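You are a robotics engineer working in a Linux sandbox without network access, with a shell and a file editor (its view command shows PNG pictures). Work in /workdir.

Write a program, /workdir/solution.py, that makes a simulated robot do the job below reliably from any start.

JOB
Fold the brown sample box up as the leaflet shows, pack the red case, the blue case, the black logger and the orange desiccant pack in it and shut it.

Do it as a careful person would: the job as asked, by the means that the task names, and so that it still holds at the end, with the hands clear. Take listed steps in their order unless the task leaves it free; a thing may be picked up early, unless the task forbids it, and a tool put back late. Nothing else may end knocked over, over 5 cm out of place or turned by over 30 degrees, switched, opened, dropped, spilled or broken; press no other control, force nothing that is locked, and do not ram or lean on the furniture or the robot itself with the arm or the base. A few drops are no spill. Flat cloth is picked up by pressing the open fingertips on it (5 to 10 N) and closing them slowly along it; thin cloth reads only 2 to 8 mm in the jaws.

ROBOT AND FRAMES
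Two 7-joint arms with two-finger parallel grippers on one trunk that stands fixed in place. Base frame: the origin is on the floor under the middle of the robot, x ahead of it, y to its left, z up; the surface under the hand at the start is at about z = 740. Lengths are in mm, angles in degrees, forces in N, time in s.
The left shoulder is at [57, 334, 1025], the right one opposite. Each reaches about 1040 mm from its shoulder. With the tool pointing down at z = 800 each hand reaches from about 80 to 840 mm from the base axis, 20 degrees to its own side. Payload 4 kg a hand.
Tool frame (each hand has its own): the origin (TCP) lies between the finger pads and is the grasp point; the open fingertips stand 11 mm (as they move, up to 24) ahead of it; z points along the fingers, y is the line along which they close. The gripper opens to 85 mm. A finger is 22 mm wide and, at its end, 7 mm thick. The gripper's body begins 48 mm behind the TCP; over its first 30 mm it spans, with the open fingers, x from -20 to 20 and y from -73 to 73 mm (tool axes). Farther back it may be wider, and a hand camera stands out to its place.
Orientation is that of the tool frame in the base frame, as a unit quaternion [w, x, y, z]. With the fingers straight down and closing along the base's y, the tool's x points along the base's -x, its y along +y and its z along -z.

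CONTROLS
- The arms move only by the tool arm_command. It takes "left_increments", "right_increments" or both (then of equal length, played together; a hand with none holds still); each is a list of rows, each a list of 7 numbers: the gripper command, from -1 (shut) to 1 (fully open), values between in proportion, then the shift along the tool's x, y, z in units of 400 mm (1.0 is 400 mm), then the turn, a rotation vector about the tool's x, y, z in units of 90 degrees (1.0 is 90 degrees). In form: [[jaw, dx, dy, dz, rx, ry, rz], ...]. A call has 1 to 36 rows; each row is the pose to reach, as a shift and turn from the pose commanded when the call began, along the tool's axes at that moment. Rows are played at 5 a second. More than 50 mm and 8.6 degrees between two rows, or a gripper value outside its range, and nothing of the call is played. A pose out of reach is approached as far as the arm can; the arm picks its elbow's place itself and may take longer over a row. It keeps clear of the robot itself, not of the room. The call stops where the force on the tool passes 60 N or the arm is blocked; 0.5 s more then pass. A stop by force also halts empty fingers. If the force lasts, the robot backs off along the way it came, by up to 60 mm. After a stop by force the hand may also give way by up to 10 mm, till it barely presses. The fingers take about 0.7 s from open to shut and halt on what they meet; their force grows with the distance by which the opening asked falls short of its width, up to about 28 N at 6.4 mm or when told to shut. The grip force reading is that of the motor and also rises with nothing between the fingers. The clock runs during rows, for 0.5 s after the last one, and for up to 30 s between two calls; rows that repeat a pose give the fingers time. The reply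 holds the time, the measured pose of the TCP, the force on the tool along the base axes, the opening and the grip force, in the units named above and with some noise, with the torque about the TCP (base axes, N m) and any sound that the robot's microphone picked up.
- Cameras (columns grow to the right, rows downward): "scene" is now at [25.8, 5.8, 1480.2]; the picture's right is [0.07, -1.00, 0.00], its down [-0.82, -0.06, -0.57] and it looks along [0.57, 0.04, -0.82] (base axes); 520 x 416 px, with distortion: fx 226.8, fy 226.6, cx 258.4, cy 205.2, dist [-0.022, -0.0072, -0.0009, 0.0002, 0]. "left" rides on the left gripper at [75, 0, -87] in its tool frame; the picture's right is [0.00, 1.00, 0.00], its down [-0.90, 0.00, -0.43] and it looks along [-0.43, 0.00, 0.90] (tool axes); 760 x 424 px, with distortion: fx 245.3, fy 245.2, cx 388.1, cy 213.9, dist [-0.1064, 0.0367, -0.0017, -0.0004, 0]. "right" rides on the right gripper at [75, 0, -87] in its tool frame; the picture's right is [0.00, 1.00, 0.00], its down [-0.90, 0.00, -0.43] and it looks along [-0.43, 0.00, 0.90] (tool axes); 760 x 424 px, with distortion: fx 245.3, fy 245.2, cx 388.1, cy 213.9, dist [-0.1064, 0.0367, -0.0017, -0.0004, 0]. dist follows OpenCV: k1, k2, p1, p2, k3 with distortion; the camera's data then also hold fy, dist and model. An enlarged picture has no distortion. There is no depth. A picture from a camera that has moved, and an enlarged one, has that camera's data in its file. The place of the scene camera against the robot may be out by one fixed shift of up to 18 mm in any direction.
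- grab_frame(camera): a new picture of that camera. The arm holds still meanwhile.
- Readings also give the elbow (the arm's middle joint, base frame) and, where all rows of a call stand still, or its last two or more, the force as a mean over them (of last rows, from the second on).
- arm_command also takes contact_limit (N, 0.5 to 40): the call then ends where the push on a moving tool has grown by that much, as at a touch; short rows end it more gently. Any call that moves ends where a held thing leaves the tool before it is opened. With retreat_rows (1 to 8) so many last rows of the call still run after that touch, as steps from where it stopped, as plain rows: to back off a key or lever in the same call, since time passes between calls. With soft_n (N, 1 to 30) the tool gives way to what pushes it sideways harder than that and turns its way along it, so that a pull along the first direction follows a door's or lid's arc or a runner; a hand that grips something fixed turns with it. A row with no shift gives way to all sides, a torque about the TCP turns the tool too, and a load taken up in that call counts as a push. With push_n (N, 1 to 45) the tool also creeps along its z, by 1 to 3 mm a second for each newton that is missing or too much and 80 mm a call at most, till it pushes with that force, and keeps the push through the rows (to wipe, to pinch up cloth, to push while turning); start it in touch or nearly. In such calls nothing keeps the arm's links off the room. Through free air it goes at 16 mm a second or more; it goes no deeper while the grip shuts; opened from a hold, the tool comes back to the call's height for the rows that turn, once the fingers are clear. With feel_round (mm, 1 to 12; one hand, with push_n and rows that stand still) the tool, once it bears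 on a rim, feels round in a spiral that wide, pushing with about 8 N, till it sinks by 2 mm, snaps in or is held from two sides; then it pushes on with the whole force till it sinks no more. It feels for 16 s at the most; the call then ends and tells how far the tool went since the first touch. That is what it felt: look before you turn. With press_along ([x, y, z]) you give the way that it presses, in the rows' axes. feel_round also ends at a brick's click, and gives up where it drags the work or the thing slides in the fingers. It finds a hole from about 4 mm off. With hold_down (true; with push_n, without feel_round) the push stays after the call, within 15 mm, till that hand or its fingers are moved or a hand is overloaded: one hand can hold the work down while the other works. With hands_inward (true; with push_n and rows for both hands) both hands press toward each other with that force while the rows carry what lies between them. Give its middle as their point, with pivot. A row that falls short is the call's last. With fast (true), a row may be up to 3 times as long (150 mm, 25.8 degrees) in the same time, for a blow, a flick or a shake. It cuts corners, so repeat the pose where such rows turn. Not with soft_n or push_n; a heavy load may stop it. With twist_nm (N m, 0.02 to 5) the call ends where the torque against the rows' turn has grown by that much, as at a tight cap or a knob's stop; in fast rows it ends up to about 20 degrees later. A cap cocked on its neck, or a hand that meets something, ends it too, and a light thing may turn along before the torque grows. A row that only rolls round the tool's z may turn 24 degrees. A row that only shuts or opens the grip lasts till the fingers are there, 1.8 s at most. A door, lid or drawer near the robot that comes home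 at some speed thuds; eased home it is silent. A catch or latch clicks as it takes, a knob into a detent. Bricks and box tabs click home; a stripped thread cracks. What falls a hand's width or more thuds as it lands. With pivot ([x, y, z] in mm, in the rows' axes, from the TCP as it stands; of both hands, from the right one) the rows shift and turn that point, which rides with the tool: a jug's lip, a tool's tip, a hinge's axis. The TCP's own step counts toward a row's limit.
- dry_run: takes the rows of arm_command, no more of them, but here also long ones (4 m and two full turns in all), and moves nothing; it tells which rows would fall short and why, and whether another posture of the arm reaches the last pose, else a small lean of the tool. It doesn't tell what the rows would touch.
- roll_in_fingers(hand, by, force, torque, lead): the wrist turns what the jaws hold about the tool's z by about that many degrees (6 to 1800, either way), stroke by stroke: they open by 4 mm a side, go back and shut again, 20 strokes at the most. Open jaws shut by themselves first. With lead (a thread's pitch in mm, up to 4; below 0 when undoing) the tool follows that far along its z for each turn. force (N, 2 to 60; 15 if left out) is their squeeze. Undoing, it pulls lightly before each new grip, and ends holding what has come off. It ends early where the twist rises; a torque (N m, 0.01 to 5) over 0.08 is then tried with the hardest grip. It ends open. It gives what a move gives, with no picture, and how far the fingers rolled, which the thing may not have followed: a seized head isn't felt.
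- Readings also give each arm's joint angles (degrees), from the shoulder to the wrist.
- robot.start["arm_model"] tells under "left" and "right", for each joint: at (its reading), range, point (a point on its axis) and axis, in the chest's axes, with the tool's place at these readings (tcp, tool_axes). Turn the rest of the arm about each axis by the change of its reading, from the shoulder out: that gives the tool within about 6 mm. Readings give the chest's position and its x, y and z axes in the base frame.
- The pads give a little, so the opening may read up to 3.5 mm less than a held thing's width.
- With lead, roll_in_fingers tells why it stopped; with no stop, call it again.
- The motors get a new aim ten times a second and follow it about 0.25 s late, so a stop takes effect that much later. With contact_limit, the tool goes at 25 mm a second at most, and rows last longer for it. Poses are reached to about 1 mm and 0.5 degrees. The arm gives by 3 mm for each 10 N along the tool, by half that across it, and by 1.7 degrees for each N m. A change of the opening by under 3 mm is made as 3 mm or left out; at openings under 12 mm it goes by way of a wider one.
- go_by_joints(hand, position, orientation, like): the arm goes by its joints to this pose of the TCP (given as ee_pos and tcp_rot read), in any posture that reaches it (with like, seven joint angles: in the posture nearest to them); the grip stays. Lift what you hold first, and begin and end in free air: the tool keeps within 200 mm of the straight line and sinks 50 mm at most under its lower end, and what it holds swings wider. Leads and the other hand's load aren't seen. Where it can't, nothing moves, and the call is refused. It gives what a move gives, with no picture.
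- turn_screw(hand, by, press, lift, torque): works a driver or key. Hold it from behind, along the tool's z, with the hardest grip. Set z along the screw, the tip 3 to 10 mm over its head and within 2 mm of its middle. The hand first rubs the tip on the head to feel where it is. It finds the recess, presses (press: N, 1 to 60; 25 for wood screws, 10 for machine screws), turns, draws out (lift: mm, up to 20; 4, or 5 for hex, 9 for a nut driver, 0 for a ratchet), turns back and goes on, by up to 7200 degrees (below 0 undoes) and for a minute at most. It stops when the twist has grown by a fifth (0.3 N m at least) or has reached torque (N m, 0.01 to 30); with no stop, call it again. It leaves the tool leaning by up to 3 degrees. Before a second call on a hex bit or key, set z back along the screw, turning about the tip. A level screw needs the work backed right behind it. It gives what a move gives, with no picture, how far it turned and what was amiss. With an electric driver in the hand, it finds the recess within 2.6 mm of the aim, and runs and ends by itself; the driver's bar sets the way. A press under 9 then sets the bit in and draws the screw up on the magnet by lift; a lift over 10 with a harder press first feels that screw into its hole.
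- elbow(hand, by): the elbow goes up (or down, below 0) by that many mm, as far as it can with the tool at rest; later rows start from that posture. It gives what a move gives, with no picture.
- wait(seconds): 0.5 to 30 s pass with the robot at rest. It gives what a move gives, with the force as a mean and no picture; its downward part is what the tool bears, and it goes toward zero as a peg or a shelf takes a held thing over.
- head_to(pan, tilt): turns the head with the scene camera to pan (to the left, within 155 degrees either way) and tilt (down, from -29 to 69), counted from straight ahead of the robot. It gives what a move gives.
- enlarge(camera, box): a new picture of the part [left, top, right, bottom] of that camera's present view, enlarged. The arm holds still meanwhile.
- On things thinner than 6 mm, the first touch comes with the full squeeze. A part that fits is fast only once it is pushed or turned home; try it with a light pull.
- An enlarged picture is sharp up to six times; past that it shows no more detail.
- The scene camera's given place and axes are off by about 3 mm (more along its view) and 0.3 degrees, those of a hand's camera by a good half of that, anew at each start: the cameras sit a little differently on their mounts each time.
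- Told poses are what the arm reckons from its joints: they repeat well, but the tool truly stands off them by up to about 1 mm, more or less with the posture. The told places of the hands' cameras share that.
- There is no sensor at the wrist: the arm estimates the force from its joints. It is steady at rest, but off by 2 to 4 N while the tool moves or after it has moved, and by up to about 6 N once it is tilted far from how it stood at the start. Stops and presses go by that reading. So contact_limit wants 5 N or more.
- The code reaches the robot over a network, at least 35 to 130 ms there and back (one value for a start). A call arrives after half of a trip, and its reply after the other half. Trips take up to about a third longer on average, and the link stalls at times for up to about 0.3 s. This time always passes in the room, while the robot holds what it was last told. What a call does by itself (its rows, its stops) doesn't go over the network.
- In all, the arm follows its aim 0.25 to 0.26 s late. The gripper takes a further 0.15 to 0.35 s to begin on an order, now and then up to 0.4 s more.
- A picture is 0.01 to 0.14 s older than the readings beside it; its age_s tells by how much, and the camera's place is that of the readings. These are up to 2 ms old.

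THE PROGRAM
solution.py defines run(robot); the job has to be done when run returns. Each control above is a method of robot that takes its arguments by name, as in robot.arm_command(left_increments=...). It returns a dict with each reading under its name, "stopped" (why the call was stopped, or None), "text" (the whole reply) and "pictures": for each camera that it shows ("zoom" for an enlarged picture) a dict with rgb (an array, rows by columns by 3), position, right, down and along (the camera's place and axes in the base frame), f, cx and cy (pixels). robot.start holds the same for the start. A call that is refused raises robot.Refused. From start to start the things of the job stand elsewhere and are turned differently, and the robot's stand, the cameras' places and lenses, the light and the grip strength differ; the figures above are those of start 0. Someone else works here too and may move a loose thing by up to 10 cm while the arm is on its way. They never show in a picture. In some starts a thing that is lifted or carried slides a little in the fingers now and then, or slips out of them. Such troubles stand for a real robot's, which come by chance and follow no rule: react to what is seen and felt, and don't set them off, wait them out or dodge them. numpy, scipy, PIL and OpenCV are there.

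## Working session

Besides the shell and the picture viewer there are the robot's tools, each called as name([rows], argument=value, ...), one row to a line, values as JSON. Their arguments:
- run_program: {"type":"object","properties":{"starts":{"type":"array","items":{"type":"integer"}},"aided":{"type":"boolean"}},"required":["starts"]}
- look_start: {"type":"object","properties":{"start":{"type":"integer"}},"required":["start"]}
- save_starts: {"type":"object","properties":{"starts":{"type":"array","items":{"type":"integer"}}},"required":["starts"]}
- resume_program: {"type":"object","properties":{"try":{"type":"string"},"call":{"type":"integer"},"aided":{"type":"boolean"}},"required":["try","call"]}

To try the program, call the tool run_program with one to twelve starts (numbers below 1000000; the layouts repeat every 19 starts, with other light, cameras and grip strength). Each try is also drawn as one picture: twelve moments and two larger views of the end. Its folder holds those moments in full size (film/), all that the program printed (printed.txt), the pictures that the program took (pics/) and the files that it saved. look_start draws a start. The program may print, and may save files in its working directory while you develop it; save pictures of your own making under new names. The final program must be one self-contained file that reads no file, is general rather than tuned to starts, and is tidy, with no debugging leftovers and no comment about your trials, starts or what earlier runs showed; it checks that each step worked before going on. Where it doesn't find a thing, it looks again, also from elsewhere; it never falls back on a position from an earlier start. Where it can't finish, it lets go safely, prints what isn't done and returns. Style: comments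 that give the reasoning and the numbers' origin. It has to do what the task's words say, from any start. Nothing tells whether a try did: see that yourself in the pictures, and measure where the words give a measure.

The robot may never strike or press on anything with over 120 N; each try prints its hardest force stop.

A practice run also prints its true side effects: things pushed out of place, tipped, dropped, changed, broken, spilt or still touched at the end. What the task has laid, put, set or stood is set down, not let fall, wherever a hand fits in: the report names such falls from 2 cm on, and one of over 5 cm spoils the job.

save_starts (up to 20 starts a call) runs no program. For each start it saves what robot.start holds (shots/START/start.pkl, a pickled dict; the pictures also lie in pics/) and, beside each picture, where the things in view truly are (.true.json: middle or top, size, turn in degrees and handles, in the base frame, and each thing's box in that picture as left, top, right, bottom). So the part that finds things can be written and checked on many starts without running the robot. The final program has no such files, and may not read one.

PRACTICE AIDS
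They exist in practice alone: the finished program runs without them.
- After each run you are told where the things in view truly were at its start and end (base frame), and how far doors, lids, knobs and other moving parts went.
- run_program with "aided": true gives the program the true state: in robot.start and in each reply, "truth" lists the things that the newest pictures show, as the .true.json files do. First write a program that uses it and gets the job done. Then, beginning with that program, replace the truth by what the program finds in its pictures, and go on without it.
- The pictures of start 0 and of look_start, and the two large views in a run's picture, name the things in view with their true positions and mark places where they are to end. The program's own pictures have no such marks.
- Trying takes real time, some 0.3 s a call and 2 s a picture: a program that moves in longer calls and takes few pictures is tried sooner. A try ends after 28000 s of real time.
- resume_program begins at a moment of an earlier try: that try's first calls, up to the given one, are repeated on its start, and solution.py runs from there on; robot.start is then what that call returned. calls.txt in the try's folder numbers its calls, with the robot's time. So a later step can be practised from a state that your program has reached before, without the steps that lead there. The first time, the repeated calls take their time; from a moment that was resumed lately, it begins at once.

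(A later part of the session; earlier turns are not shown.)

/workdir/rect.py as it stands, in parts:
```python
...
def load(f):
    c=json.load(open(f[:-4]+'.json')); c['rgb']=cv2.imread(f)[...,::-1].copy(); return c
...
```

```bash
cd /workdir && cp steps.py steps_v1.py && cp lib.py lib_v1.py && python - <<'E'
import json,pickle,numpy as np
for s in range(19):
    T={}
    for c in ['scene','right','left']:
        for t in json.load(open(f'shots/{s}/pics/000_{c}.true.json'))['things']: T[t['name']]=t
    o=f'{s:2d} box {T["brown sample box"]["centre"][:2]} {(T["brown sample box"]["yaw"]+360)%360-180:.0f} |'
    for n in ('red case','blue case','black logger','orange desiccant pack'):
        if n in T:
            c=T[n]['centre'];o+=f' {n[:3]}({c[0]:.0f},{c[1]:.0f},{T[n]["yaw"]:.0f}) r{np.hypot(c[0]-59,c[1]-335):.0f}'
    if 'leaflet' in T:o+=f' leaf{T["leaflet"]["centre"]}{T["leaflet"]["yaw"]}'
    print(o)
d=pickle.load(open('shots/0/start.pkl','rb'));print(d.keys());print({k:(v if k!='rgb' else v.shape) for k,v in d['pictures']['left'].items()});print(d['arm_model']['left'] if 'arm_model' in d else '')
E
cat runs/034*/pics/$(ls runs/034*/pics | grep zoom.json | tail -1)
```

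```text
 0 box [483.0, -78.0] -19 | red(706,182,55) r665 blu(649,226,48) r600 bla(593,270,54) r538 ora(536,314,50) r477
 1 box [504.0, -158.0] 1 | red(476,166,-88) r450 blu(548,165,-95) r518 bla(620,164,-89) r586 ora(692,163,-93) r656 leaf[776.0, -190.0, 873.0]-101.0
 2 box [461.0, -154.0] -32 | red(422,135,-79) r414 blu(494,145,-86) r475 bla(565,155,-80) r537 ora(636,165,-84) r602
 3 box [432.0, -142.0] 24 | red(633,176,100) r596 blu(562,167,93) r530 bla(490,157,99) r466 ora(419,148,95) r406
 4 box [470.0, -160.0] 24 | red(733,135,82) r703 blu(662,148,75) r631 bla(592,162,81) r560 ora(521,176,77) r489
 5 box [533.0, -80.0] -23 | red(508,195,-79) r470 blu(579,205,-86) r536 bla(650,215,-80) r603 ora(721,226,-84) r671
 6 box [362.0, -241.0] 16 | red(687,35,85) r696 blu(616,44,78) r628 bla(544,54,84) r561 ora(473,63,80) r495 leaf[655.0, -294.0, 873.0]-89.0
 7 box [495.0, -130.0] -13 | red(574,129,-86) r555 blu(646,130,-93) r622 bla(718,132,-87) r690 ora(790,134,-91) r758 leaf[763.0, -198.0, 873.0]-90.0
 8 box [491.0, -186.0] 3 | red(558,140,-67) r536 blu(626,164,-74) r592 bla(693,189,-68) r651 ora(761,213,-72) r713
 9 box [458.0, -215.0] -11 | red(601,157,-106) r570 blu(669,133,-113) r643 bla(737,109,-107) r715 ora(805,85,-111) r787
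10 box [445.0, -183.0] -31 | red(432,126,-74) r428 blu(502,143,-81) r483 bla(572,159,-75) r542 ora(642,176,-79) r604 leaf[739.0, -205.0, 873.0]-88.0
11 box [402.0, -173.0] -23 | red(420,85,-64) r439 blu(486,114,-71) r481 bla(552,142,-65) r529 ora(618,171,-69) r583 leaf[754.0, -249.0, 873.0]-92.0
12 box [501.0, -159.0] -17 | red(340,157,-63) r333 blu(406,186,-70) r378 bla(472,215,-64) r430 ora(538,243,-68) r488
13 box [459.0, -264.0] -16 | red(383,114,-98) r392 blu(454,100,-105) r460 bla(524,86,-99) r527 ora(595,73,-103) r597 leaf[725.0, -254.0, 873.0]-95.0
14 box [461.0, -169.0] -1 | red(357,148,-78) r352 blu(428,159,-85) r409 bla(499,170,-79) r470 ora(571,180,-83) r535 leaf[721.0, -207.0, 873.0]-87.0
15 box [358.0, -205.0] -8 | red(588,73,97) r590 blu(516,68,90) r529 bla(445,63,96) r472 ora(373,59,92) r418 leaf[656.0, -283.0, 873.0]-104.0
16 box [501.0, -171.0] -1 | red(456,88,-88) r468 blu(528,87,-95) r531 bla(600,86,-89) r596 ora(672,84,-93) r662
17 box [381.0, -164.0] 11 | red(271,187,-80) r259 blu(342,195,-87) r316 bla(414,203,-81) r379 ora(485,212,-85) r443 leaf[669.0, -165.0, 873.0]-86.0
18 box [479.0, -130.0] -4 | red(416,157,-92) r399 blu(487,151,-99) r466 bla(559,144,-93) r535 ora(631,138,-97) r605
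dict_keys(['stopped', 'text', 'clock', 'left_ee_pos', 'left_tcp_rot', 'left_wrist_force', 'left_torque', 'left_opening', 'left_grip_force', 'left_joint angles', 'left_elbow', 'right_ee_pos', 'right_tcp_rot', 'right_wrist_force', 'right_torque', 'right_opening', 'right_grip_force', 'right_joint angles', 'right_elbow', 'chest position', 'chest axes', 'head pan, tilt', 'pictures', 'arm_model'])
{'position': array([ 395.5,  270.7, 1126.5]), 'right': array([-1.2e-03,  1.0e+00, -8.0e-04]), 'down': array([0.903 , 0.0014, 0.4295]), 'along': array([ 4.295e-01, -2.000e-04, -9.030e-01]), 'f': 245.3, 'cx': 388.1, 'cy': 213.9, 'fy': 245.2, 'dist': array([-0.1064,  0.0367, -0.0017, -0.0004,  0.    ]), 'model': 'radial', 'age_s': 0.026, 'rgb': (424, 760, 3)}
{'at': [-33.9, 27.56, -64.52, 88.29, 25.11, 80.07, 147.49], 'range': [[-175.0, 175.0], [-126.0, 126.0], [-175.0, 175.0], [2.0, 145.0], [-175.0, 175.0], [-117.0, 117.0], [-175.0, 175.0]], 'point': [[60.0, 330.0, -128.4], [57.0, 334.5, 0.0], [134.2, 394.1, 186.5], [212.3, 443.2, 375.7], [382.9, 327.9, 342.4], [470.8, 271.8, 324.1], [470.8, 271.7, 156.6]], 'axis': [[0.0, 0.0, -1.0], [-0.5578, 0.83, 0.0], [0.3841, 0.2581, 0.8865], [0.4242, 0.8034, -0.4177], [0.8312, -0.5286, -0.1725], [0.5367, 0.8438, 0.0003], [0.0001, 0.0003, -1.0]], 'slides': [False, False, False, False, False, False, False], 'tcp': [470.8, 271.7, 14.6], 'tool_axes': [[-1.0, -0.001, -0.0001], [-0.001, 1.0, 0.0003], [0.0001, 0.0003, -1.0]]}
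{"position": [15.0, -33.0, 1476.4], "right": [-0.422, -0.9066, 0.0], "down": [-0.7695, 0.3582, -0.5288], "along": [0.4794, -0.2232, -0.8488], "f": 1045.7, "cx": 406.4, "cy": 240.2, "age_s": 0.115}
```

```bash
cd /workdir && cat lib.py
```

```text
import numpy as np, cv2
from scipy.spatial.transform import Rotation as Rot
np.set_printoptions(suppress=True,precision=1,linewidth=200)
def quat(q): return Rot.from_quat([q[1],q[2],q[3],q[0]]).as_matrix()
def rot(axis,deg):
    a=np.array({'x':(1,0,0),'y':(0,1,0),'z':(0,0,1)}[axis] if isinstance(axis,str) else axis,float)
    return Rot.from_rotvec(a/np.linalg.norm(a)*deg,degrees=True).as_matrix()
DOWN=np.diag([-1.,1,-1])
def T(p=(0,0,0),R=np.eye(3)):
    M=np.eye(4);M[:3,:3]=R;M[:3,3]=p;return M
inv=np.linalg.inv
def lean(lu,lv,spin=0):
    """wrist leans toward (lu,lv) by that many degrees"""
    a=np.hypot(lu,lv)
    R=rot((-lv,lu,0),a) if a>1e-9 else np.eye(3)
    return R@rot('z',spin)@DOWN
class Rig:
    def __init__(s,robot):
        s.r=robot;s.st=robot.start;s.truth={};s.note(robot.start)
        s.cmd={h:s.meas(h) for h in('left','right')}
        s.jaw={h:(1. if s.st[h+'_opening']>80 else -1.) for h in s.cmd}
        s.B=np.eye(4);s.n=0
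    def note(s,r):
        if 'left_ee_pos' in r: s.st=r
        s.fresh=[]
        for t in r.get('truth') or []:
            k=t['name'].replace('brown sample box','').strip() or 'box'
            s.truth[k]=t;s.fresh.append(k)
        return r
    def call(s,name,**k):
        s.n+=1
        return s.note(getattr(s.r,name)(**k))
    def meas(s,h): return T(s.st[h+'_ee_pos'],quat(s.st[h+'_tcp_rot']))
    def F(s,h): return np.array(s.st[h+'_wrist_force'])@s.B[:3,:3]
    def truebox(s):
        b=s.truth['box']
        if b['tilt']>2:return
        s.B=T([b['centre'][0],b['centre'][1],740],rot('z',b['yaw']+180))
    def tip(s,p,R,off=(0,0,24)):
        return s.B@T(p,R)@T(-np.array(off,float))
    def tipnow(s,h,off=(0,0,24)): return (inv(s.B)@s.meas(h)@T(off))[:3,3]
    def move(s,left=None,right=None,jaw={},mm=40,deg=7,**k):
        paths={h:([p] if isinstance(p,np.ndarray) else list(p)) for h,p in(('left',left),('right',right)) if p is not None}
        s.jaw.update(jaw)
        n=max(map(len,paths.values()));rows={h:[] for h in paths};last={h:s.cmd[h] for h in paths}
        for i in range(n):
            seg={}
            for h,p in paths.items():
                b=p[min(i,len(p)-1)];a=last[h]
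                seg[h]=(a,b[:3,3]-a[:3,3],Rot.from_matrix(a[:3,:3].T@b[:3,:3]).as_rotvec(degrees=True));last[h]=b
            m=max(1,int(np.ceil(max(max(np.linalg.norm(d)/mm,np.linalg.norm(w)/deg) for a,d,w in seg.values())-1e-6)))
            for h,(a,d,w) in seg.items():
                rows[h]+=[T(a[:3,3]+d*j/m,a[:3,:3]@Rot.from_rotvec(w*j/m,degrees=True).as_matrix()) for j in range(1,m+1)]
        N=len(next(iter(rows.values())));i=0
        while i<N:
            j=min(N,i+36)
            for h in rows:
                for q in range(i,j):
                    if Rot.from_matrix(s.cmd[h][:3,:3].T@rows[h][q][:3,:3]).magnitude()>2.9: j=min(j,q);break
            a={}
            for h in rows:
                D=[inv(s.cmd[h])@M for M in rows[h][i:j]]
                a[h+'_increments']=[[s.jaw[h],*(d[:3,3]/400).tolist(),*(Rot.from_matrix(d[:3,:3]).as_rotvec(degrees=True)/90).tolist()] for d in D]
            r=s.call('arm_command',**a,**k)
            extra=[l for l in r['text'].split('\n') if not l.startswith(('left_','right_','clock','chest','head pan','left joints','right joints','stops so far'))]
            if extra: print('   !',s.n,str(extra).replace('the commanded pose is now the measured one','')[:220])
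            if r['stopped']:
                for h in rows: s.cmd[h]=s.meas(h)
                if 'left the tool' in r['stopped'] and k.pop('again',True):
                    return s.move(**{h:rows[h][-1] for h in rows},mm=mm,deg=deg,**k)
                return r
            for h in rows: s.cmd[h]=s.meas(h) if h+' hand out of reach' in r['text'] and np.linalg.norm(s.meas(h)[:3,3]-rows[h][j-1][:3,3])>3 else rows[h][j-1]
            if j<N and any(np.abs(s.cmd[h]-rows[h][j-1]).max()>0 for h in rows): raise SystemExit('out of reach')
            i=j
        return r
    def show(s,tag,parts=None,hs=None):
        o=f'{s.n} {tag}:'
        for h in hs or s.cmd:
            e=s.B[:3,:3].T@(s.meas(h)[:3,3]-s.cmd[h][:3,3])
            o+=f' {h[0].upper()}{s.tipnow(h)} e{e} F{s.F(h)}'
        ab=lambda k:''.join(w[0] for w in k.split()) if ' ' in k else k
        o+=' | '+' '.join(f"{ab(k)}={s.truth[k]['now']:.0f}" for k in sorted(s.fresh) if 'now' in s.truth[k] and (parts is None or ab(k) in parts))
        if 'box' in s.fresh and not hs:
            b=s.truth['box'];o+=f" box{b['centre']}{b['yaw']} t{b['tilt']}"
        print(o)
    def pic(s,c='scene'): return s.call('grab_frame',camera=c)['pictures'][c]
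    def zoom(s,p=(0,0,20),half=200,c='scene'):
        cam=s.campic.get(c) if hasattr(s,'campic') else None
        if cam is None or c!='scene':
            cam=s.pic(c);s.campic={c:cam}
        d=(s.B@np.r_[p,1])[:3]-cam['position'];z=d@cam['along']
        x=cam['cx']+cam['f']*(d@cam['right'])/z;y=cam['cy']+cam['f']*(d@cam['down'])/z;w=half*cam['f']/z
        H,W=cam['rgb'].shape[:2]
        if not(0<x<W and 0<y<H): return None
        return s.call('enlarge',camera=c,box=[int(max(0,x-w)),int(max(0,y-w*H/W)),int(min(W,x+w)),int(min(H,y+w*H/W))])['pictures']['zoom']

def sind(a): return np.sin(np.radians(a))
def cosd(a): return np.cos(np.radians(a))
def reach(w): return 24-57.5*(0.995-np.sqrt(1-((w/2-5.8)/57.5)**2))
def jawcmd(w): return float(np.clip(w/42.5-1,-1,1))
SPIN0={'left':-50,'right':-320}
def split(h,R):
    up=-R[:,2];a=np.degrees(np.arccos(np.clip(up[2],-1,1)));n=np.hypot(*up[:2])
    l=up[:2]/n*a if n>1e-9 else np.zeros(2)
    S=lean(*l).T@R
    sp=-np.degrees(np.arctan2(S[1,0],S[0,0]))
    return np.r_[l,(sp-SPIN0[h])%360+SPIN0[h]]
def swing(h,A,Bm):
    a,b=split(h,A[:3,:3]),split(h,Bm[:3,:3]);n=int(np.abs(b-a).max()/30)+1
    return [T(A[:3,3]+(Bm[:3,3]-A[:3,3])*i/n,lean(*(a+(b-a)*i/n))) for i in range(1,n+1)]
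def raised(M,z):
    M=M.copy();M[2,3]=max(M[2,3],740+z);return M
OTHER={'left':'right','right':'left'}
def up(g,h,z=130):
    g.move(**{h:raised(raised(g.cmd[h],g.meas(h)[2,3]-740+5),z)})
    if np.linalg.norm(g.meas(h)[:3,3]-g.cmd[h][:3,3])>3:
        g.cmd[h]=g.meas(h)
def go(g,h,M,w=None,z=110,via=None):
    up(g,h,z)
    A=g.cmd[h];Bm=raised(M,z);path=[]
    if via is not None:
        for X in (A,Bm):
            X=inv(g.B)@X;X[1,3]=via;path.append(g.B@X)
        path=[path[0]]+swing(h,path[0],path[1])+[Bm]
    else: path=swing(h,A,Bm)
    g.move(**{h:path+[M]},jaw={} if w is None else {h:jawcmd(w)},mm=45,deg=8)
def park(g,h,z=130,v=260):
    s=1 if h=='left' else -1
    up(g,h,z)
    N=raised(g.cmd[h],220);N[:3,3]=(g.B@[0,s*v,220,1])[:3]
    g.move(**{h:[N]})
def hold(g,h,u,v,R,F=27,z=110):
    go(g,h,g.tip((u,v,15),R),0,z=z)
    g.f0={h:g.F(h)};z=-4
    for i in range(4):
        g.move(**{h:g.tip((u,v,z),R)},mm=6)
        f=g.F(h)[2]-g.f0[h][2];depth=g.meas(h)[2,3]-g.cmd[h][2,3]
        if f>F-3:break
        z-=min(16,(F-f)*depth/max(f,3))
    g.show('hold',[],[h]);g.truebox()
def brace(g,h,want,F=27):
    for i in range(3):
        d=np.r_[want,-F]+g.F(h)-g.f0[h]
        if np.abs(d).max()<2:break
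        M=g.cmd[h].copy();M[:3,3]+=g.B[:3,:3]@(d*[1,1,.5]).clip(-10,10);g.move(**{h:M},mm=4)
    g.show('brace',[],[h]);g.truebox()
def need(g,name,lo,hi=200):
    a=g.truth[name]['now']
    if not lo<=a<=hi:
        g.zoom((0,0,20),220);raise SystemExit(f'FAILED {name} {a} at call {g.n}')
def edge_off(g,R,d,w=0):
    """outer tip edge of the finger that faces direction d (box axes)"""
    return (0,(7+w/2)*np.sign(R[:,1]@d),reach(w) if w else 24)
```

```bash
cd /workdir && cat steps.py && cat exp.py && cat mk.sh out.sh && ls
```

```text
class Fold:
    """finger poses in the plane across a hinge: x outward from the hinge, z up, t along it"""
    def __init__(s,g,h,o,out,spin,name):
        s.g,s.h,s.spin,s.name=g,h,spin,name;s.o=np.r_[o,0.];s.out=np.r_[out,0.]
    def Q(s,x,z,l=0,t=0,lt=0,w=0):
        al=np.array([abs(s.out[1]),abs(s.out[0]),0])
        R=lean(*(s.out*l+al*lt)[:2],s.spin)
        return s.g.tip(s.o+s.out*x+al*t+[0,0,z],R,edge_off(s.g,R,-s.out,w))
    def mv(s,p,**k): return s.g.move(**{s.h:p},**k)
    def S(s,t): s.g.show(t,s.name,[s.h])
    def crack(s,L,N,x0=0,mid=36,top=55,via=None,lt=0):
        g=s.g;w=22;l=14
        R=rot(s.out*np.sign(s.out.sum())*[1,-1,0],-lt)@lean(*(s.out*l)[:2],s.spin);off=(0,np.sign(R[:,1]@s.out)*w/2,reach(w))
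        Q=lambda x,z:g.tip(s.o+s.out*(x+x0)+[0,0,z+7*abs(sind(lt))],R,off)
        def now():
            p=g.tipnow(s.h,off)-s.o;return p@s.out-x0,p[2]-7*abs(sind(lt))
        go(g,s.h,Q(L+8,12),w,via=via)
        f0=g.F(s.h)@s.out
        s.mv(Q(L+7,-.5),mm=6);i=4
        for k in range(6):
            s.mv(Q(L-i,-.5+min(k,2)*.7),mm=2);f=g.F(s.h)@s.out-f0
            if f>N-1:break
            i+=min(12,(N-f)*.6)
        e,z0=now();d=e-(L-i);s.S(f'push i={i:.0f} d={d:.1f} e={e:.1f} z={z0:.1f}')
        rho=L-d-.5
        P=lambda a:Q(e-L+rho*cosd(a),rho*sind(a))
        for a0,a1 in ((0,mid),(mid,top)):
            s.mv([P(a) for a in np.linspace(a0,a1,6)[1:]],mm=2)
            x,z=now();x-=e-L;s.S(f'psi{a1} r={np.hypot(x,z):.1f} a={np.degrees(np.arctan2(z,x)):.0f}')
        g.call('wait',seconds=5)
        s.mv([Q(e-L+x+6,z+6),Q(L+14,z+12)],mm=6);s.S('rest')
        g.truebox()
    def lift(s,L,a0=20,lt=0):
        s.mv([s.Q(L+14,L,10,0,lt)]*3,jaw={s.h:-1},mm=10)
        def P(a): return s.Q(L*cosd(a)-4,max(3,L*sind(a)-7),10,0,lt)
        s.mv([s.Q(L+8,max(3,L*sind(a0)-7),10,0,lt)]+[P(a) for a in np.linspace(a0,90,12)],mm=6);s.S('top')
    def over(s,L,peak,t=0,lt=0,deep=(),lt0=0):
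        r=L-6
        P=lambda th,dz=0:s.Q(r*cosd(th)+dz*.15,1.5+r*sind(th)-dz,10,t*min(1,(th-85)/15),lt0+((lt if not lt0 else lt0)-lt0)*min(1,(th-85)/15))
        s.mv([P(a) for a in np.linspace(95,peak,10)],mm=6);s.S('peak')
        for dz in deep:
            s.mv([P(peak,dz)],mm=3);s.S(f'dz{dz}')
        s.g.call('wait',seconds=8)
        s.mv([P(a) for a in np.linspace(peak,100,5)]+[s.Q(25,r+3,10,t,lt0 or lt),s.Q(30,L+20,10,t,lt0 or lt)],mm=8);s.S('rest')
SIDE={'left':1,'right':-1}
def swap(g,h,v,l=20,F=27):
    park(g,OTHER[h]);g.truebox()
    hold(g,h,0,v,lean(0,SIDE[h]*l,SIDE[h]*270),F)
def side(g,h,su):
    sv=SIDE[h];n='right side' if su<0 else 'left side'
    swap(g,OTHER[h],-sv*10)
    brace(g,OTHER[h],(su*5,0))
    f=Fold(g,h,(su*91.5,-sv*5),(su,0),sv*270,[n[0]+'s',n[0]+'fe',n[0]+'be'])
    f.crack(48.5,14,via=sv*150);need(g,n,12);f.lift(48.5);f.over(48.5,146,sv*50,sv*10,(5,10));need(g,n,65)
def sides(g):
    side(g,'left',-1);side(g,'right',1)
def ear(g,h,su,sv,peak=148,z=9):
    spin={'left':270,'right':-270}[h];r=44 if sv>0 else 40
    name=('l' if su>0 else 'r')+('f' if sv>0 else 'b')+'e'
    def P(a,gap=0,z=z):
        d=np.array([-su*sind(a),sv*cosd(a),0]);n=np.array([su*cosd(a),sv*sind(a),0])
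        half=7*abs(n[0])+10*abs(n[1])
        return g.tip(np.array([su*93,sv*78.3,z])+d*r+n*(1.5+half+gap),lean(n[0]*(15 if su>0 or n[0]>0 else 0),sv*(15 if su>0 else 30),spin))
    g.truebox()
    go(g,h,P(-15,40),0,via=sv*150)
    nm=[name,name[0]+'s']
    g.move(**{h:[P(a) for a in np.linspace(-15,peak,12)]},mm=6);g.show('peak',nm,[h])
    g.call('wait',seconds=8)
    g.move(**{h:[P(a) for a in np.linspace(peak,70,5)]+[P(70,5,75)]},mm=8);g.show('rest',nm,[h])
    need(g,('left' if su>0 else 'right')+(' front' if sv>0 else ' back')+' ear',70)
def back_ears(g):
    ear(g,'right',1,-1);ear(g,'right',-1,-1)
def front_ears(g):
    swap(g,'right',-35,36)
    ear(g,'left',1,1);ear(g,'left',-1,1)
def front(g):
    f=Fold(g,'left',(0,81.5),(0,1),180,['fw','wt','iw','rs','ls','rfe','lfe'])
    def G(phi,l,d=22,dx=0,r=55):
        return g.tip((0,81.5+r*cosd(phi)+d*sind(l)+dx,1.5+r*sind(phi)+d*cosd(l)),lean(0,l,180))
    brace(g,'right',(0,5))
    f.crack(50.3,14,51.5,40,62);need(g,'inner wall',12)
    f.mv([G(0,30,60,30),G(0,30,22,30)],jaw={'left':jawcmd(40)},mm=10)
    f.mv([G(0,30)],mm=6)
    f.mv([G(0,30)]*2,jaw={'left':-1},mm=6);f.S(f'shut {g.st["left_opening"]}')
    f.mv([G(a,30-a/3) for a in np.linspace(0,90,16)[1:]],mm=6);f.S(f'phi90')
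    g.call('wait',seconds=6)
    f.mv([G(a,25) for a in (75,60)],mm=6)
    f.mv([G(60,25)]*2,jaw={'left':jawcmd(30)},mm=6)
    f.mv([G(60,25,72),G(60,10,72,50)],mm=10);f.S('off');g.truebox()
def roll(g):
    f=Fold(g,'left',(0,81.5),(0,1),180,['fw','wt','iw','rs','ls','rfe','lfe'])
    w=46
    f.mv([f.Q(75,62,10,w=w)],jaw={'left':jawcmd(w)},mm=10)
    f.mv([f.Q(88*cosd(a),88*sind(a),10,w=w) for a in np.linspace(50,90,6)],mm=6);f.S('up')
    r=38
    for th in (110,130,150,170,185,200):
        f.mv([f.Q(r*cosd(a),53+r*sind(a),max(0,(180-a)/9),w=w) for a in np.linspace(th-15,th,4)],mm=5);f.S(f'th{th}')
    for w,z in ((38,38),(33,31),(28,25),(22,20),(15,17),(11,15)):
        f.mv([g.tip((0,83.5-w/2,z),lean(0,0,180),(0,0,reach(w)))],jaw={'left':jawcmd(w)},mm=3);f.S(f'w{w} z{z} {g.st["left_opening"]}')
    R=lean(-22,-28,-270)
    g.move(right=[g.tip((0,-35,30),lean(0,-36,-270)),g.tip((0,-35,80),lean(0,-36,-270)),g.tip((-65,0,80),R),g.tip((-65,78,75),R)]);g.truebox();g.show('over',f.name)
    for z in (55,45,35):
        g.move(right=g.tip((-65,78,z),R),mm=3);g.show(f'z{z}',f.name)
    g.move(right=g.tip((-65,78,75),R),mm=5);g.show(f'off',f.name)
    f.mv([g.tip((0,78,15),lean(0,0,180))]*3,jaw={'left':jawcmd(30)},mm=3);f.S('open')
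    up(g,'left');need(g,'wall top',75)
def back(g):
    park(g,'right');g.truebox()
    hold(g,'left',0,-225,lean(0,20,270),z=130)
    brace(g,'left',(0,-5))
    f=Fold(g,'right',(0,-282.5),(0,-1),-180,['bw','lid','lf'])
    f.crack(39.5,14,via=-380);need(g,'lid flap',12)
    def G(phi,l,d=16,dx=0,r=201):
        return g.tip((0,-81.5-r*cosd(phi)-d*sind(l)-dx,1.5+r*sind(phi)+d*cosd(l)),lean(0,-l,-180))
    f.mv([G(0,30,60,30),G(0,30,21,28)],jaw={'right':jawcmd(32)},mm=10)
    f.mv([G(0,30,21)],mm=6)
    f.mv([G(0,30,19)]*2,jaw={'right':-1},mm=6);f.S(f'shut {g.st["right_opening"]}')
    hold(g,'left',0,10,lean(0,22,270),z=110)
    f.mv([G(a,30-a/3,19) for a in np.linspace(0,90,16)[1:]],mm=15);f.S(f'phi90');g.zoom((0,-60,80),250)
    g.call('wait',seconds=6)
    B=g.B.copy()
    g.move(left=[g.tip((0,10,90),lean(0,22,270)),g.tip((0,120,220),lean(0,22,270))],mm=20)
    f.mv([G(a,30-a/3,19) for a in np.linspace(90,0,16)[1:]],mm=15);g.show(f'phi0',f.name);g.zoom((0,-120,40),250)
    hold(g,'left',0,-210,lean(0,20,270),z=220);g.B=B;g.show('held',f.name)
    f.mv([G(0,30,19)]*2,jaw={'right':jawcmd(26)},mm=6)
    f.mv([G(0,30,60,10)],mm=10);f.S('off')
def flap(g):
    f=Fold(g,'right',(0,-282.5),(0,-1),-180,['bw','lid','lf'])
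    f.lift(39.5,30);f.over(39.5,96,0,0,())
def wing(g,su,lt):
    n=('l' if su>0 else 'r')+'lw'
    brace(g,'left',(su*5,0))
    f=Fold(g,'right',(su*87.5,-215),(su,0),-270,[n,'lid','lf'])
    f.crack(39,14,via=-350,lt=lt);f.lift(39,20,lt);f.over(39,157 if su>0 else 150,-25,-20,(),lt)
def wings(g):
    wing(g,1,0);wing(g,-1,-42)
    park(g,'right',v=380);g.show('tilt',['bw'])
    g.move(left=[g.tip((0,-210,10),lean(0,20,270))]+[g.tip((0,-81.5-128*cosd(a),10+128*sind(a)),lean(0,20,270)) for a in (15,30,45,60)]+[g.tip((0,-100,200),lean(0,20,270))],mm=10)
    g.zoom((0,-60,60),250);g.truebox();g.show('free')
def touch(g,p,n,R):
    n=np.array(n,float);return g.tip(np.array(p)+n*(10*abs(n@R[:,0])+6*abs(n@R[:,1])),R)
def shut(g):
    nm=['bw','lid','lf','llw','rlw','lbe','rbe']
    Rl=lean(0,25,270)
    go(g,'left',touch(g,(45,86,62),(0,0,1),Rl),0,z=110)
    g.move(left=touch(g,(45,86,40),(0,0,1),Rl),mm=4);g.show('press',nm,['left'])
    R=lean(0,-35,-270)
    A=lambda a,r:touch(g,(-15,-81.5-r*cosd(a),1.5+r*sind(a)),(0,-sind(a),-cosd(a)),R)
    go(g,'right',g.tip((-15,-330,14),R),0,z=220)
    g.move(right=[g.tip((-15,-275,12),R)]+[A(a,185) for a in np.linspace(10,85,10)]+[A(85,130),A(93,130)],mm=15);g.show('up',nm)
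    g.call('wait',seconds=8);g.show('up',nm)
    def P(a,r=80):
        n=np.array([0,-cosd(a),sind(a)])
        return touch(g,np.array([-15,-81.5+r*sind(a),50+r*cosd(a)])+1.5*n,n,R)
    g.move(right=[P(a) for a in np.linspace(5,50,10)],mm=8);g.show(f'a50',nm)
    print('=====',g.n)
    tuck(g)
def tuck(g):
    nm=['bw','lid','lf','llw','rlw']
    R=lean(0,-35,-270);Rl=lean(0,15,270)
    def P(a,r=80):
        n=np.array([0,-cosd(a),sind(a)])
        return touch(g,np.array([-15,-81.5+r*sind(a),50+r*cosd(a)])+1.5*n,n,R)
    def K(lam,phi,gap=0,c=21):
        s=lam+phi;n=np.array([0,-cosd(s),sind(s)])
        p=np.array([15,-81.5+152.5*sind(lam)+c*sind(s),50+152.5*cosd(lam)+c*cosd(s)])+(1.5+gap)*n
        return g.tip(p,Rl,(-10,0,24))
    g.move(left=[g.tip((45,100,70),lean(0,25,270)),g.tip((45,125,150),lean(0,25,270))],mm=20);g.show('left off',nm)
    g.move(right=[P(55),P(60)],mm=8);g.show(f'a60',nm)
    g.move(left=[K(50,60,25),K(60,60,5),K(62,62)],mm=10);g.show('on flap',nm)
    S=lambda gap:touch(g,(-15,-83-gap,40),(0,-1,0),R)
    g.move(right=[P(45),g.tip((-15,-115,100),R),S(20),S(0)],mm=15);g.show('stop',nm);g.zoom((0,0,60),200)
    for lam,phi in ((63,75),(64,90),(65,106),(72,106),(77,105),(80,103)):
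        g.move(left=[K(lam,phi)],mm=4);g.show(f'K{lam},{phi}',nm)
    g.zoom((0,0,60),200)
    g.move(left=[K(80,103,20)],mm=5);g.show('let go',nm)
    g.move(left=[g.tip((15,100,110),Rl),g.tip((15,55,110),Rl),g.tip((15,55,80),Rl)],mm=15)
    g.move(left=[g.tip((15,55,46),Rl)],mm=4);g.show('press',nm)
    g.call('wait',seconds=8)
    g.move(left=[g.tip((15,55,110),Rl)],right=[S(25)],mm=5);g.show('off',nm)
    park(g,'right');park(g,'left');g.zoom((0,0,60),200);g.show('end',nm)
    g.call('wait',seconds=30);g.show('end',nm)
def run(robot):
    g=Rig(robot);g.call('head_to',pan=-25,tilt=58);g.pic();g.truebox()
    try:
      for step in (back,flap,wings,shut):
        print('=====',step.__name__,g.n);step(g)
    except SystemExit as e: print(e)
    print(g.n)
cat lib.py steps.py exp.py > solution.py
#!/bin/bash
r=$(ls -d runs/* | tail -1); cut -c1-260 $r/printed.txt | head -${1:-100}
exp.py
lib.py
lib_v1.py
mk.sh
out.sh
pics
rect.py
runs
sheet.py
shots
solution.py
start0
steps.py
steps_v1.py
tab.py
top.py
v
```

```bash
cd /workdir && ls -la --time-style=full-iso runs | tail -15; ls runs/034_start18 runs/034_start18/pics | head -60; tail -30 runs/034_start18/calls.txt | cut -c1-150; nproc; free -g; cat rect.py sheet.py tab.py; ls shots/18 shots/18/pics
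```

```text
drwxr-xr-x  4 agent agent 4096 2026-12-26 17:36:56.429475299 +0000 020_start18
drwxr-xr-x  4 agent agent 4096 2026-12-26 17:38:11.745471917 +0000 021_start18
drwxr-xr-x  4 agent agent 4096 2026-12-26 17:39:52.001467414 +0000 022_start18
drwxr-xr-x  4 agent agent 4096 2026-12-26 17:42:31.749460240 +0000 023_start18
drwxr-xr-x  4 agent agent 4096 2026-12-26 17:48:00.273445487 +0000 024_start18
drwxr-xr-x  4 agent agent 4096 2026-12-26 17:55:01.005426592 +0000 025_start18
drwxr-xr-x  4 agent agent 4096 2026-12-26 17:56:15.929423227 +0000 026_start18
drwxr-xr-x  4 agent agent 4096 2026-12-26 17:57:38.721419509 +0000 027_start18
drwxr-xr-x  4 agent agent 4096 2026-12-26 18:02:28.905406477 +0000 028_start18
drwxr-xr-x  4 agent agent 4096 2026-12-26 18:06:59.257394336 +0000 029_start18
drwxr-xr-x  4 agent agent 4096 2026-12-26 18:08:54.153389176 +0000 030_start18
drwxr-xr-x  4 agent agent 4096 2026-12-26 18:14:48.377373269 +0000 031_start18
drwxr-xr-x  4 agent agent 4096 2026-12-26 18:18:48.957362464 +0000 032_start18
drwxr-xr-x  4 agent agent 4096 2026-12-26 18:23:34.357349647 +0000 033_start18
drwxr-xr-x  4 agent agent 4096 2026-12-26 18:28:43.729335754 +0000 034_start18
runs/034_start18:
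calls.txt
film
film.png
pics
printed.txt
solution.py

runs/034_start18/pics:
181_scene.json
181_scene.png
210_scene.json
210_scene.png
211_zoom.json
211_zoom.png
215_zoom.json
215_zoom.png
272_zoom.json
272_zoom.png
286_zoom.json
286_zoom.png
293_zoom.json
293_zoom.png
304_zoom.json
304_zoom.png
228 547.4 s arm_command
229 549.1 s arm_command
230 549.9 s arm_command
231 552.6 s arm_command
232 559.2 s arm_command
233 567.8 s wait
234 570.4 s arm_command
235 572.4 s arm_command
236 573.4 s arm_command
237 576.8 s arm_command
238 580.4 s arm_command
239 580.5 s enlarge
240 581.4 s arm_command
241 582.4 s arm_command
242 583.4 s arm_command
243 585.0 s arm_command
244 586.4 s arm_command
245 587.4 s arm_command
246 587.6 s enlarge
247 589.0 s arm_command
248 591.4 s arm_command
249 593.8 s arm_command
250 602.4 s wait
251 605.5 s arm_command
252 606.5 s arm_command
253 608.0 s arm_command
254 608.8 s arm_command
255 610.6 s arm_command
256 610.7 s enlarge
257 641.3 s wait
2
               total        used        free      shared  buff/cache   available
Mem:               3           0           3           0           0           3
Swap:              0           0           0
import cv2,numpy as np,json,glob
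def load(f):
    c=json.load(open(f[:-4]+'.json')); c['rgb']=cv2.imread(f)[...,::-1].copy(); return c
def proj(c,P):
    d=np.asarray(P,float)-np.array(c['position'])
    z=d@np.array(c['along']);x=d@np.array(c['right'])/z;y=d@np.array(c['down'])/z
    if c.get('dist') is not None:
        k1,k2,p1,p2,k3=c['dist'];r=x*x+y*y;g=1+k1*r+k2*r*r+k3*r**3
        x,y=x*g+2*p1*x*y+p2*(r+2*x*x),y*g+p1*(r+2*y*y)+2*p2*x*y
    return np.stack([c['f']*x+c['cx'],c.get('fy',c['f'])*y+c['cy']],-1)
import sys,glob,cv2,numpy as np,os
runs=sorted(glob.glob('runs/*'))
r=runs[-1]
a=sys.argv[1:]
if a and a[0].startswith('r'): r=glob.glob(f'runs/{int(a[0][1:]):03d}_*')[0];a=a[1:]
f=[x for x in sorted(glob.glob(r+'/pics/*.png')) if not os.path.basename(x).startswith('000')]
if a and a[0].isalpha(): f=[x for x in f if a[0] in os.path.basename(x)];a=a[1:]
if a: f=f[int(a[0]):int(a[1]) if len(a)>1 else None]
ims=[]
for x in f:
    im=cv2.imread(x);s=min(520/im.shape[1],416/im.shape[0]) if len(f)>4 else min(760/im.shape[1],608/im.shape[0])
    im=cv2.resize(im,None,fx=s,fy=s,interpolation=cv2.INTER_AREA if s<1 else cv2.INTER_CUBIC);cv2.putText(im,os.path.basename(x)[:-4],(4,16),0,.55,(0,255,255),2);ims.append(im)
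H=max(i.shape[0] for i in ims);W=max(i.shape[1] for i in ims);n=3 if len(f)>4 else min(2,len(f))
out=np.zeros((H*((len(ims)+n-1)//n),W*n,3),np.uint8)
for k,i in enumerate(ims): out[k//n*H:k//n*H+i.shape[0],k%n*W:k%n*W+i.shape[1]]=i
cv2.imwrite('v/a.png',out);print(r,len(f))
import json,pickle
for s in range(19):
    T={}
    for c in ['scene','right','left']:
        for t in json.load(open(f'shots/{s}/pics/000_{c}.true.json'))['things']: T[t['name']]=t
    d=pickle.load(open(f'shots/{s}/start.pkl','rb'))
    print(s,'L',d['left_ee_pos'],'R',d['right_ee_pos'],d['head pan, tilt'],d['chest position'])
    for n,t in T.items():
        if 'moves' not in t: print('    ',n,t.get('centre',t.get('top')),t['size'],t['yaw'])
    print('     parts',[n[17:] for n,t in T.items() if 'moves' in t])
shots/18:
pics
start.pkl

shots/18/pics:
000_left.json
000_left.png
000_left.true.json
000_right.json
000_right.png
000_right.true.json
000_scene.json
000_scene.png
000_scene.true.json
```

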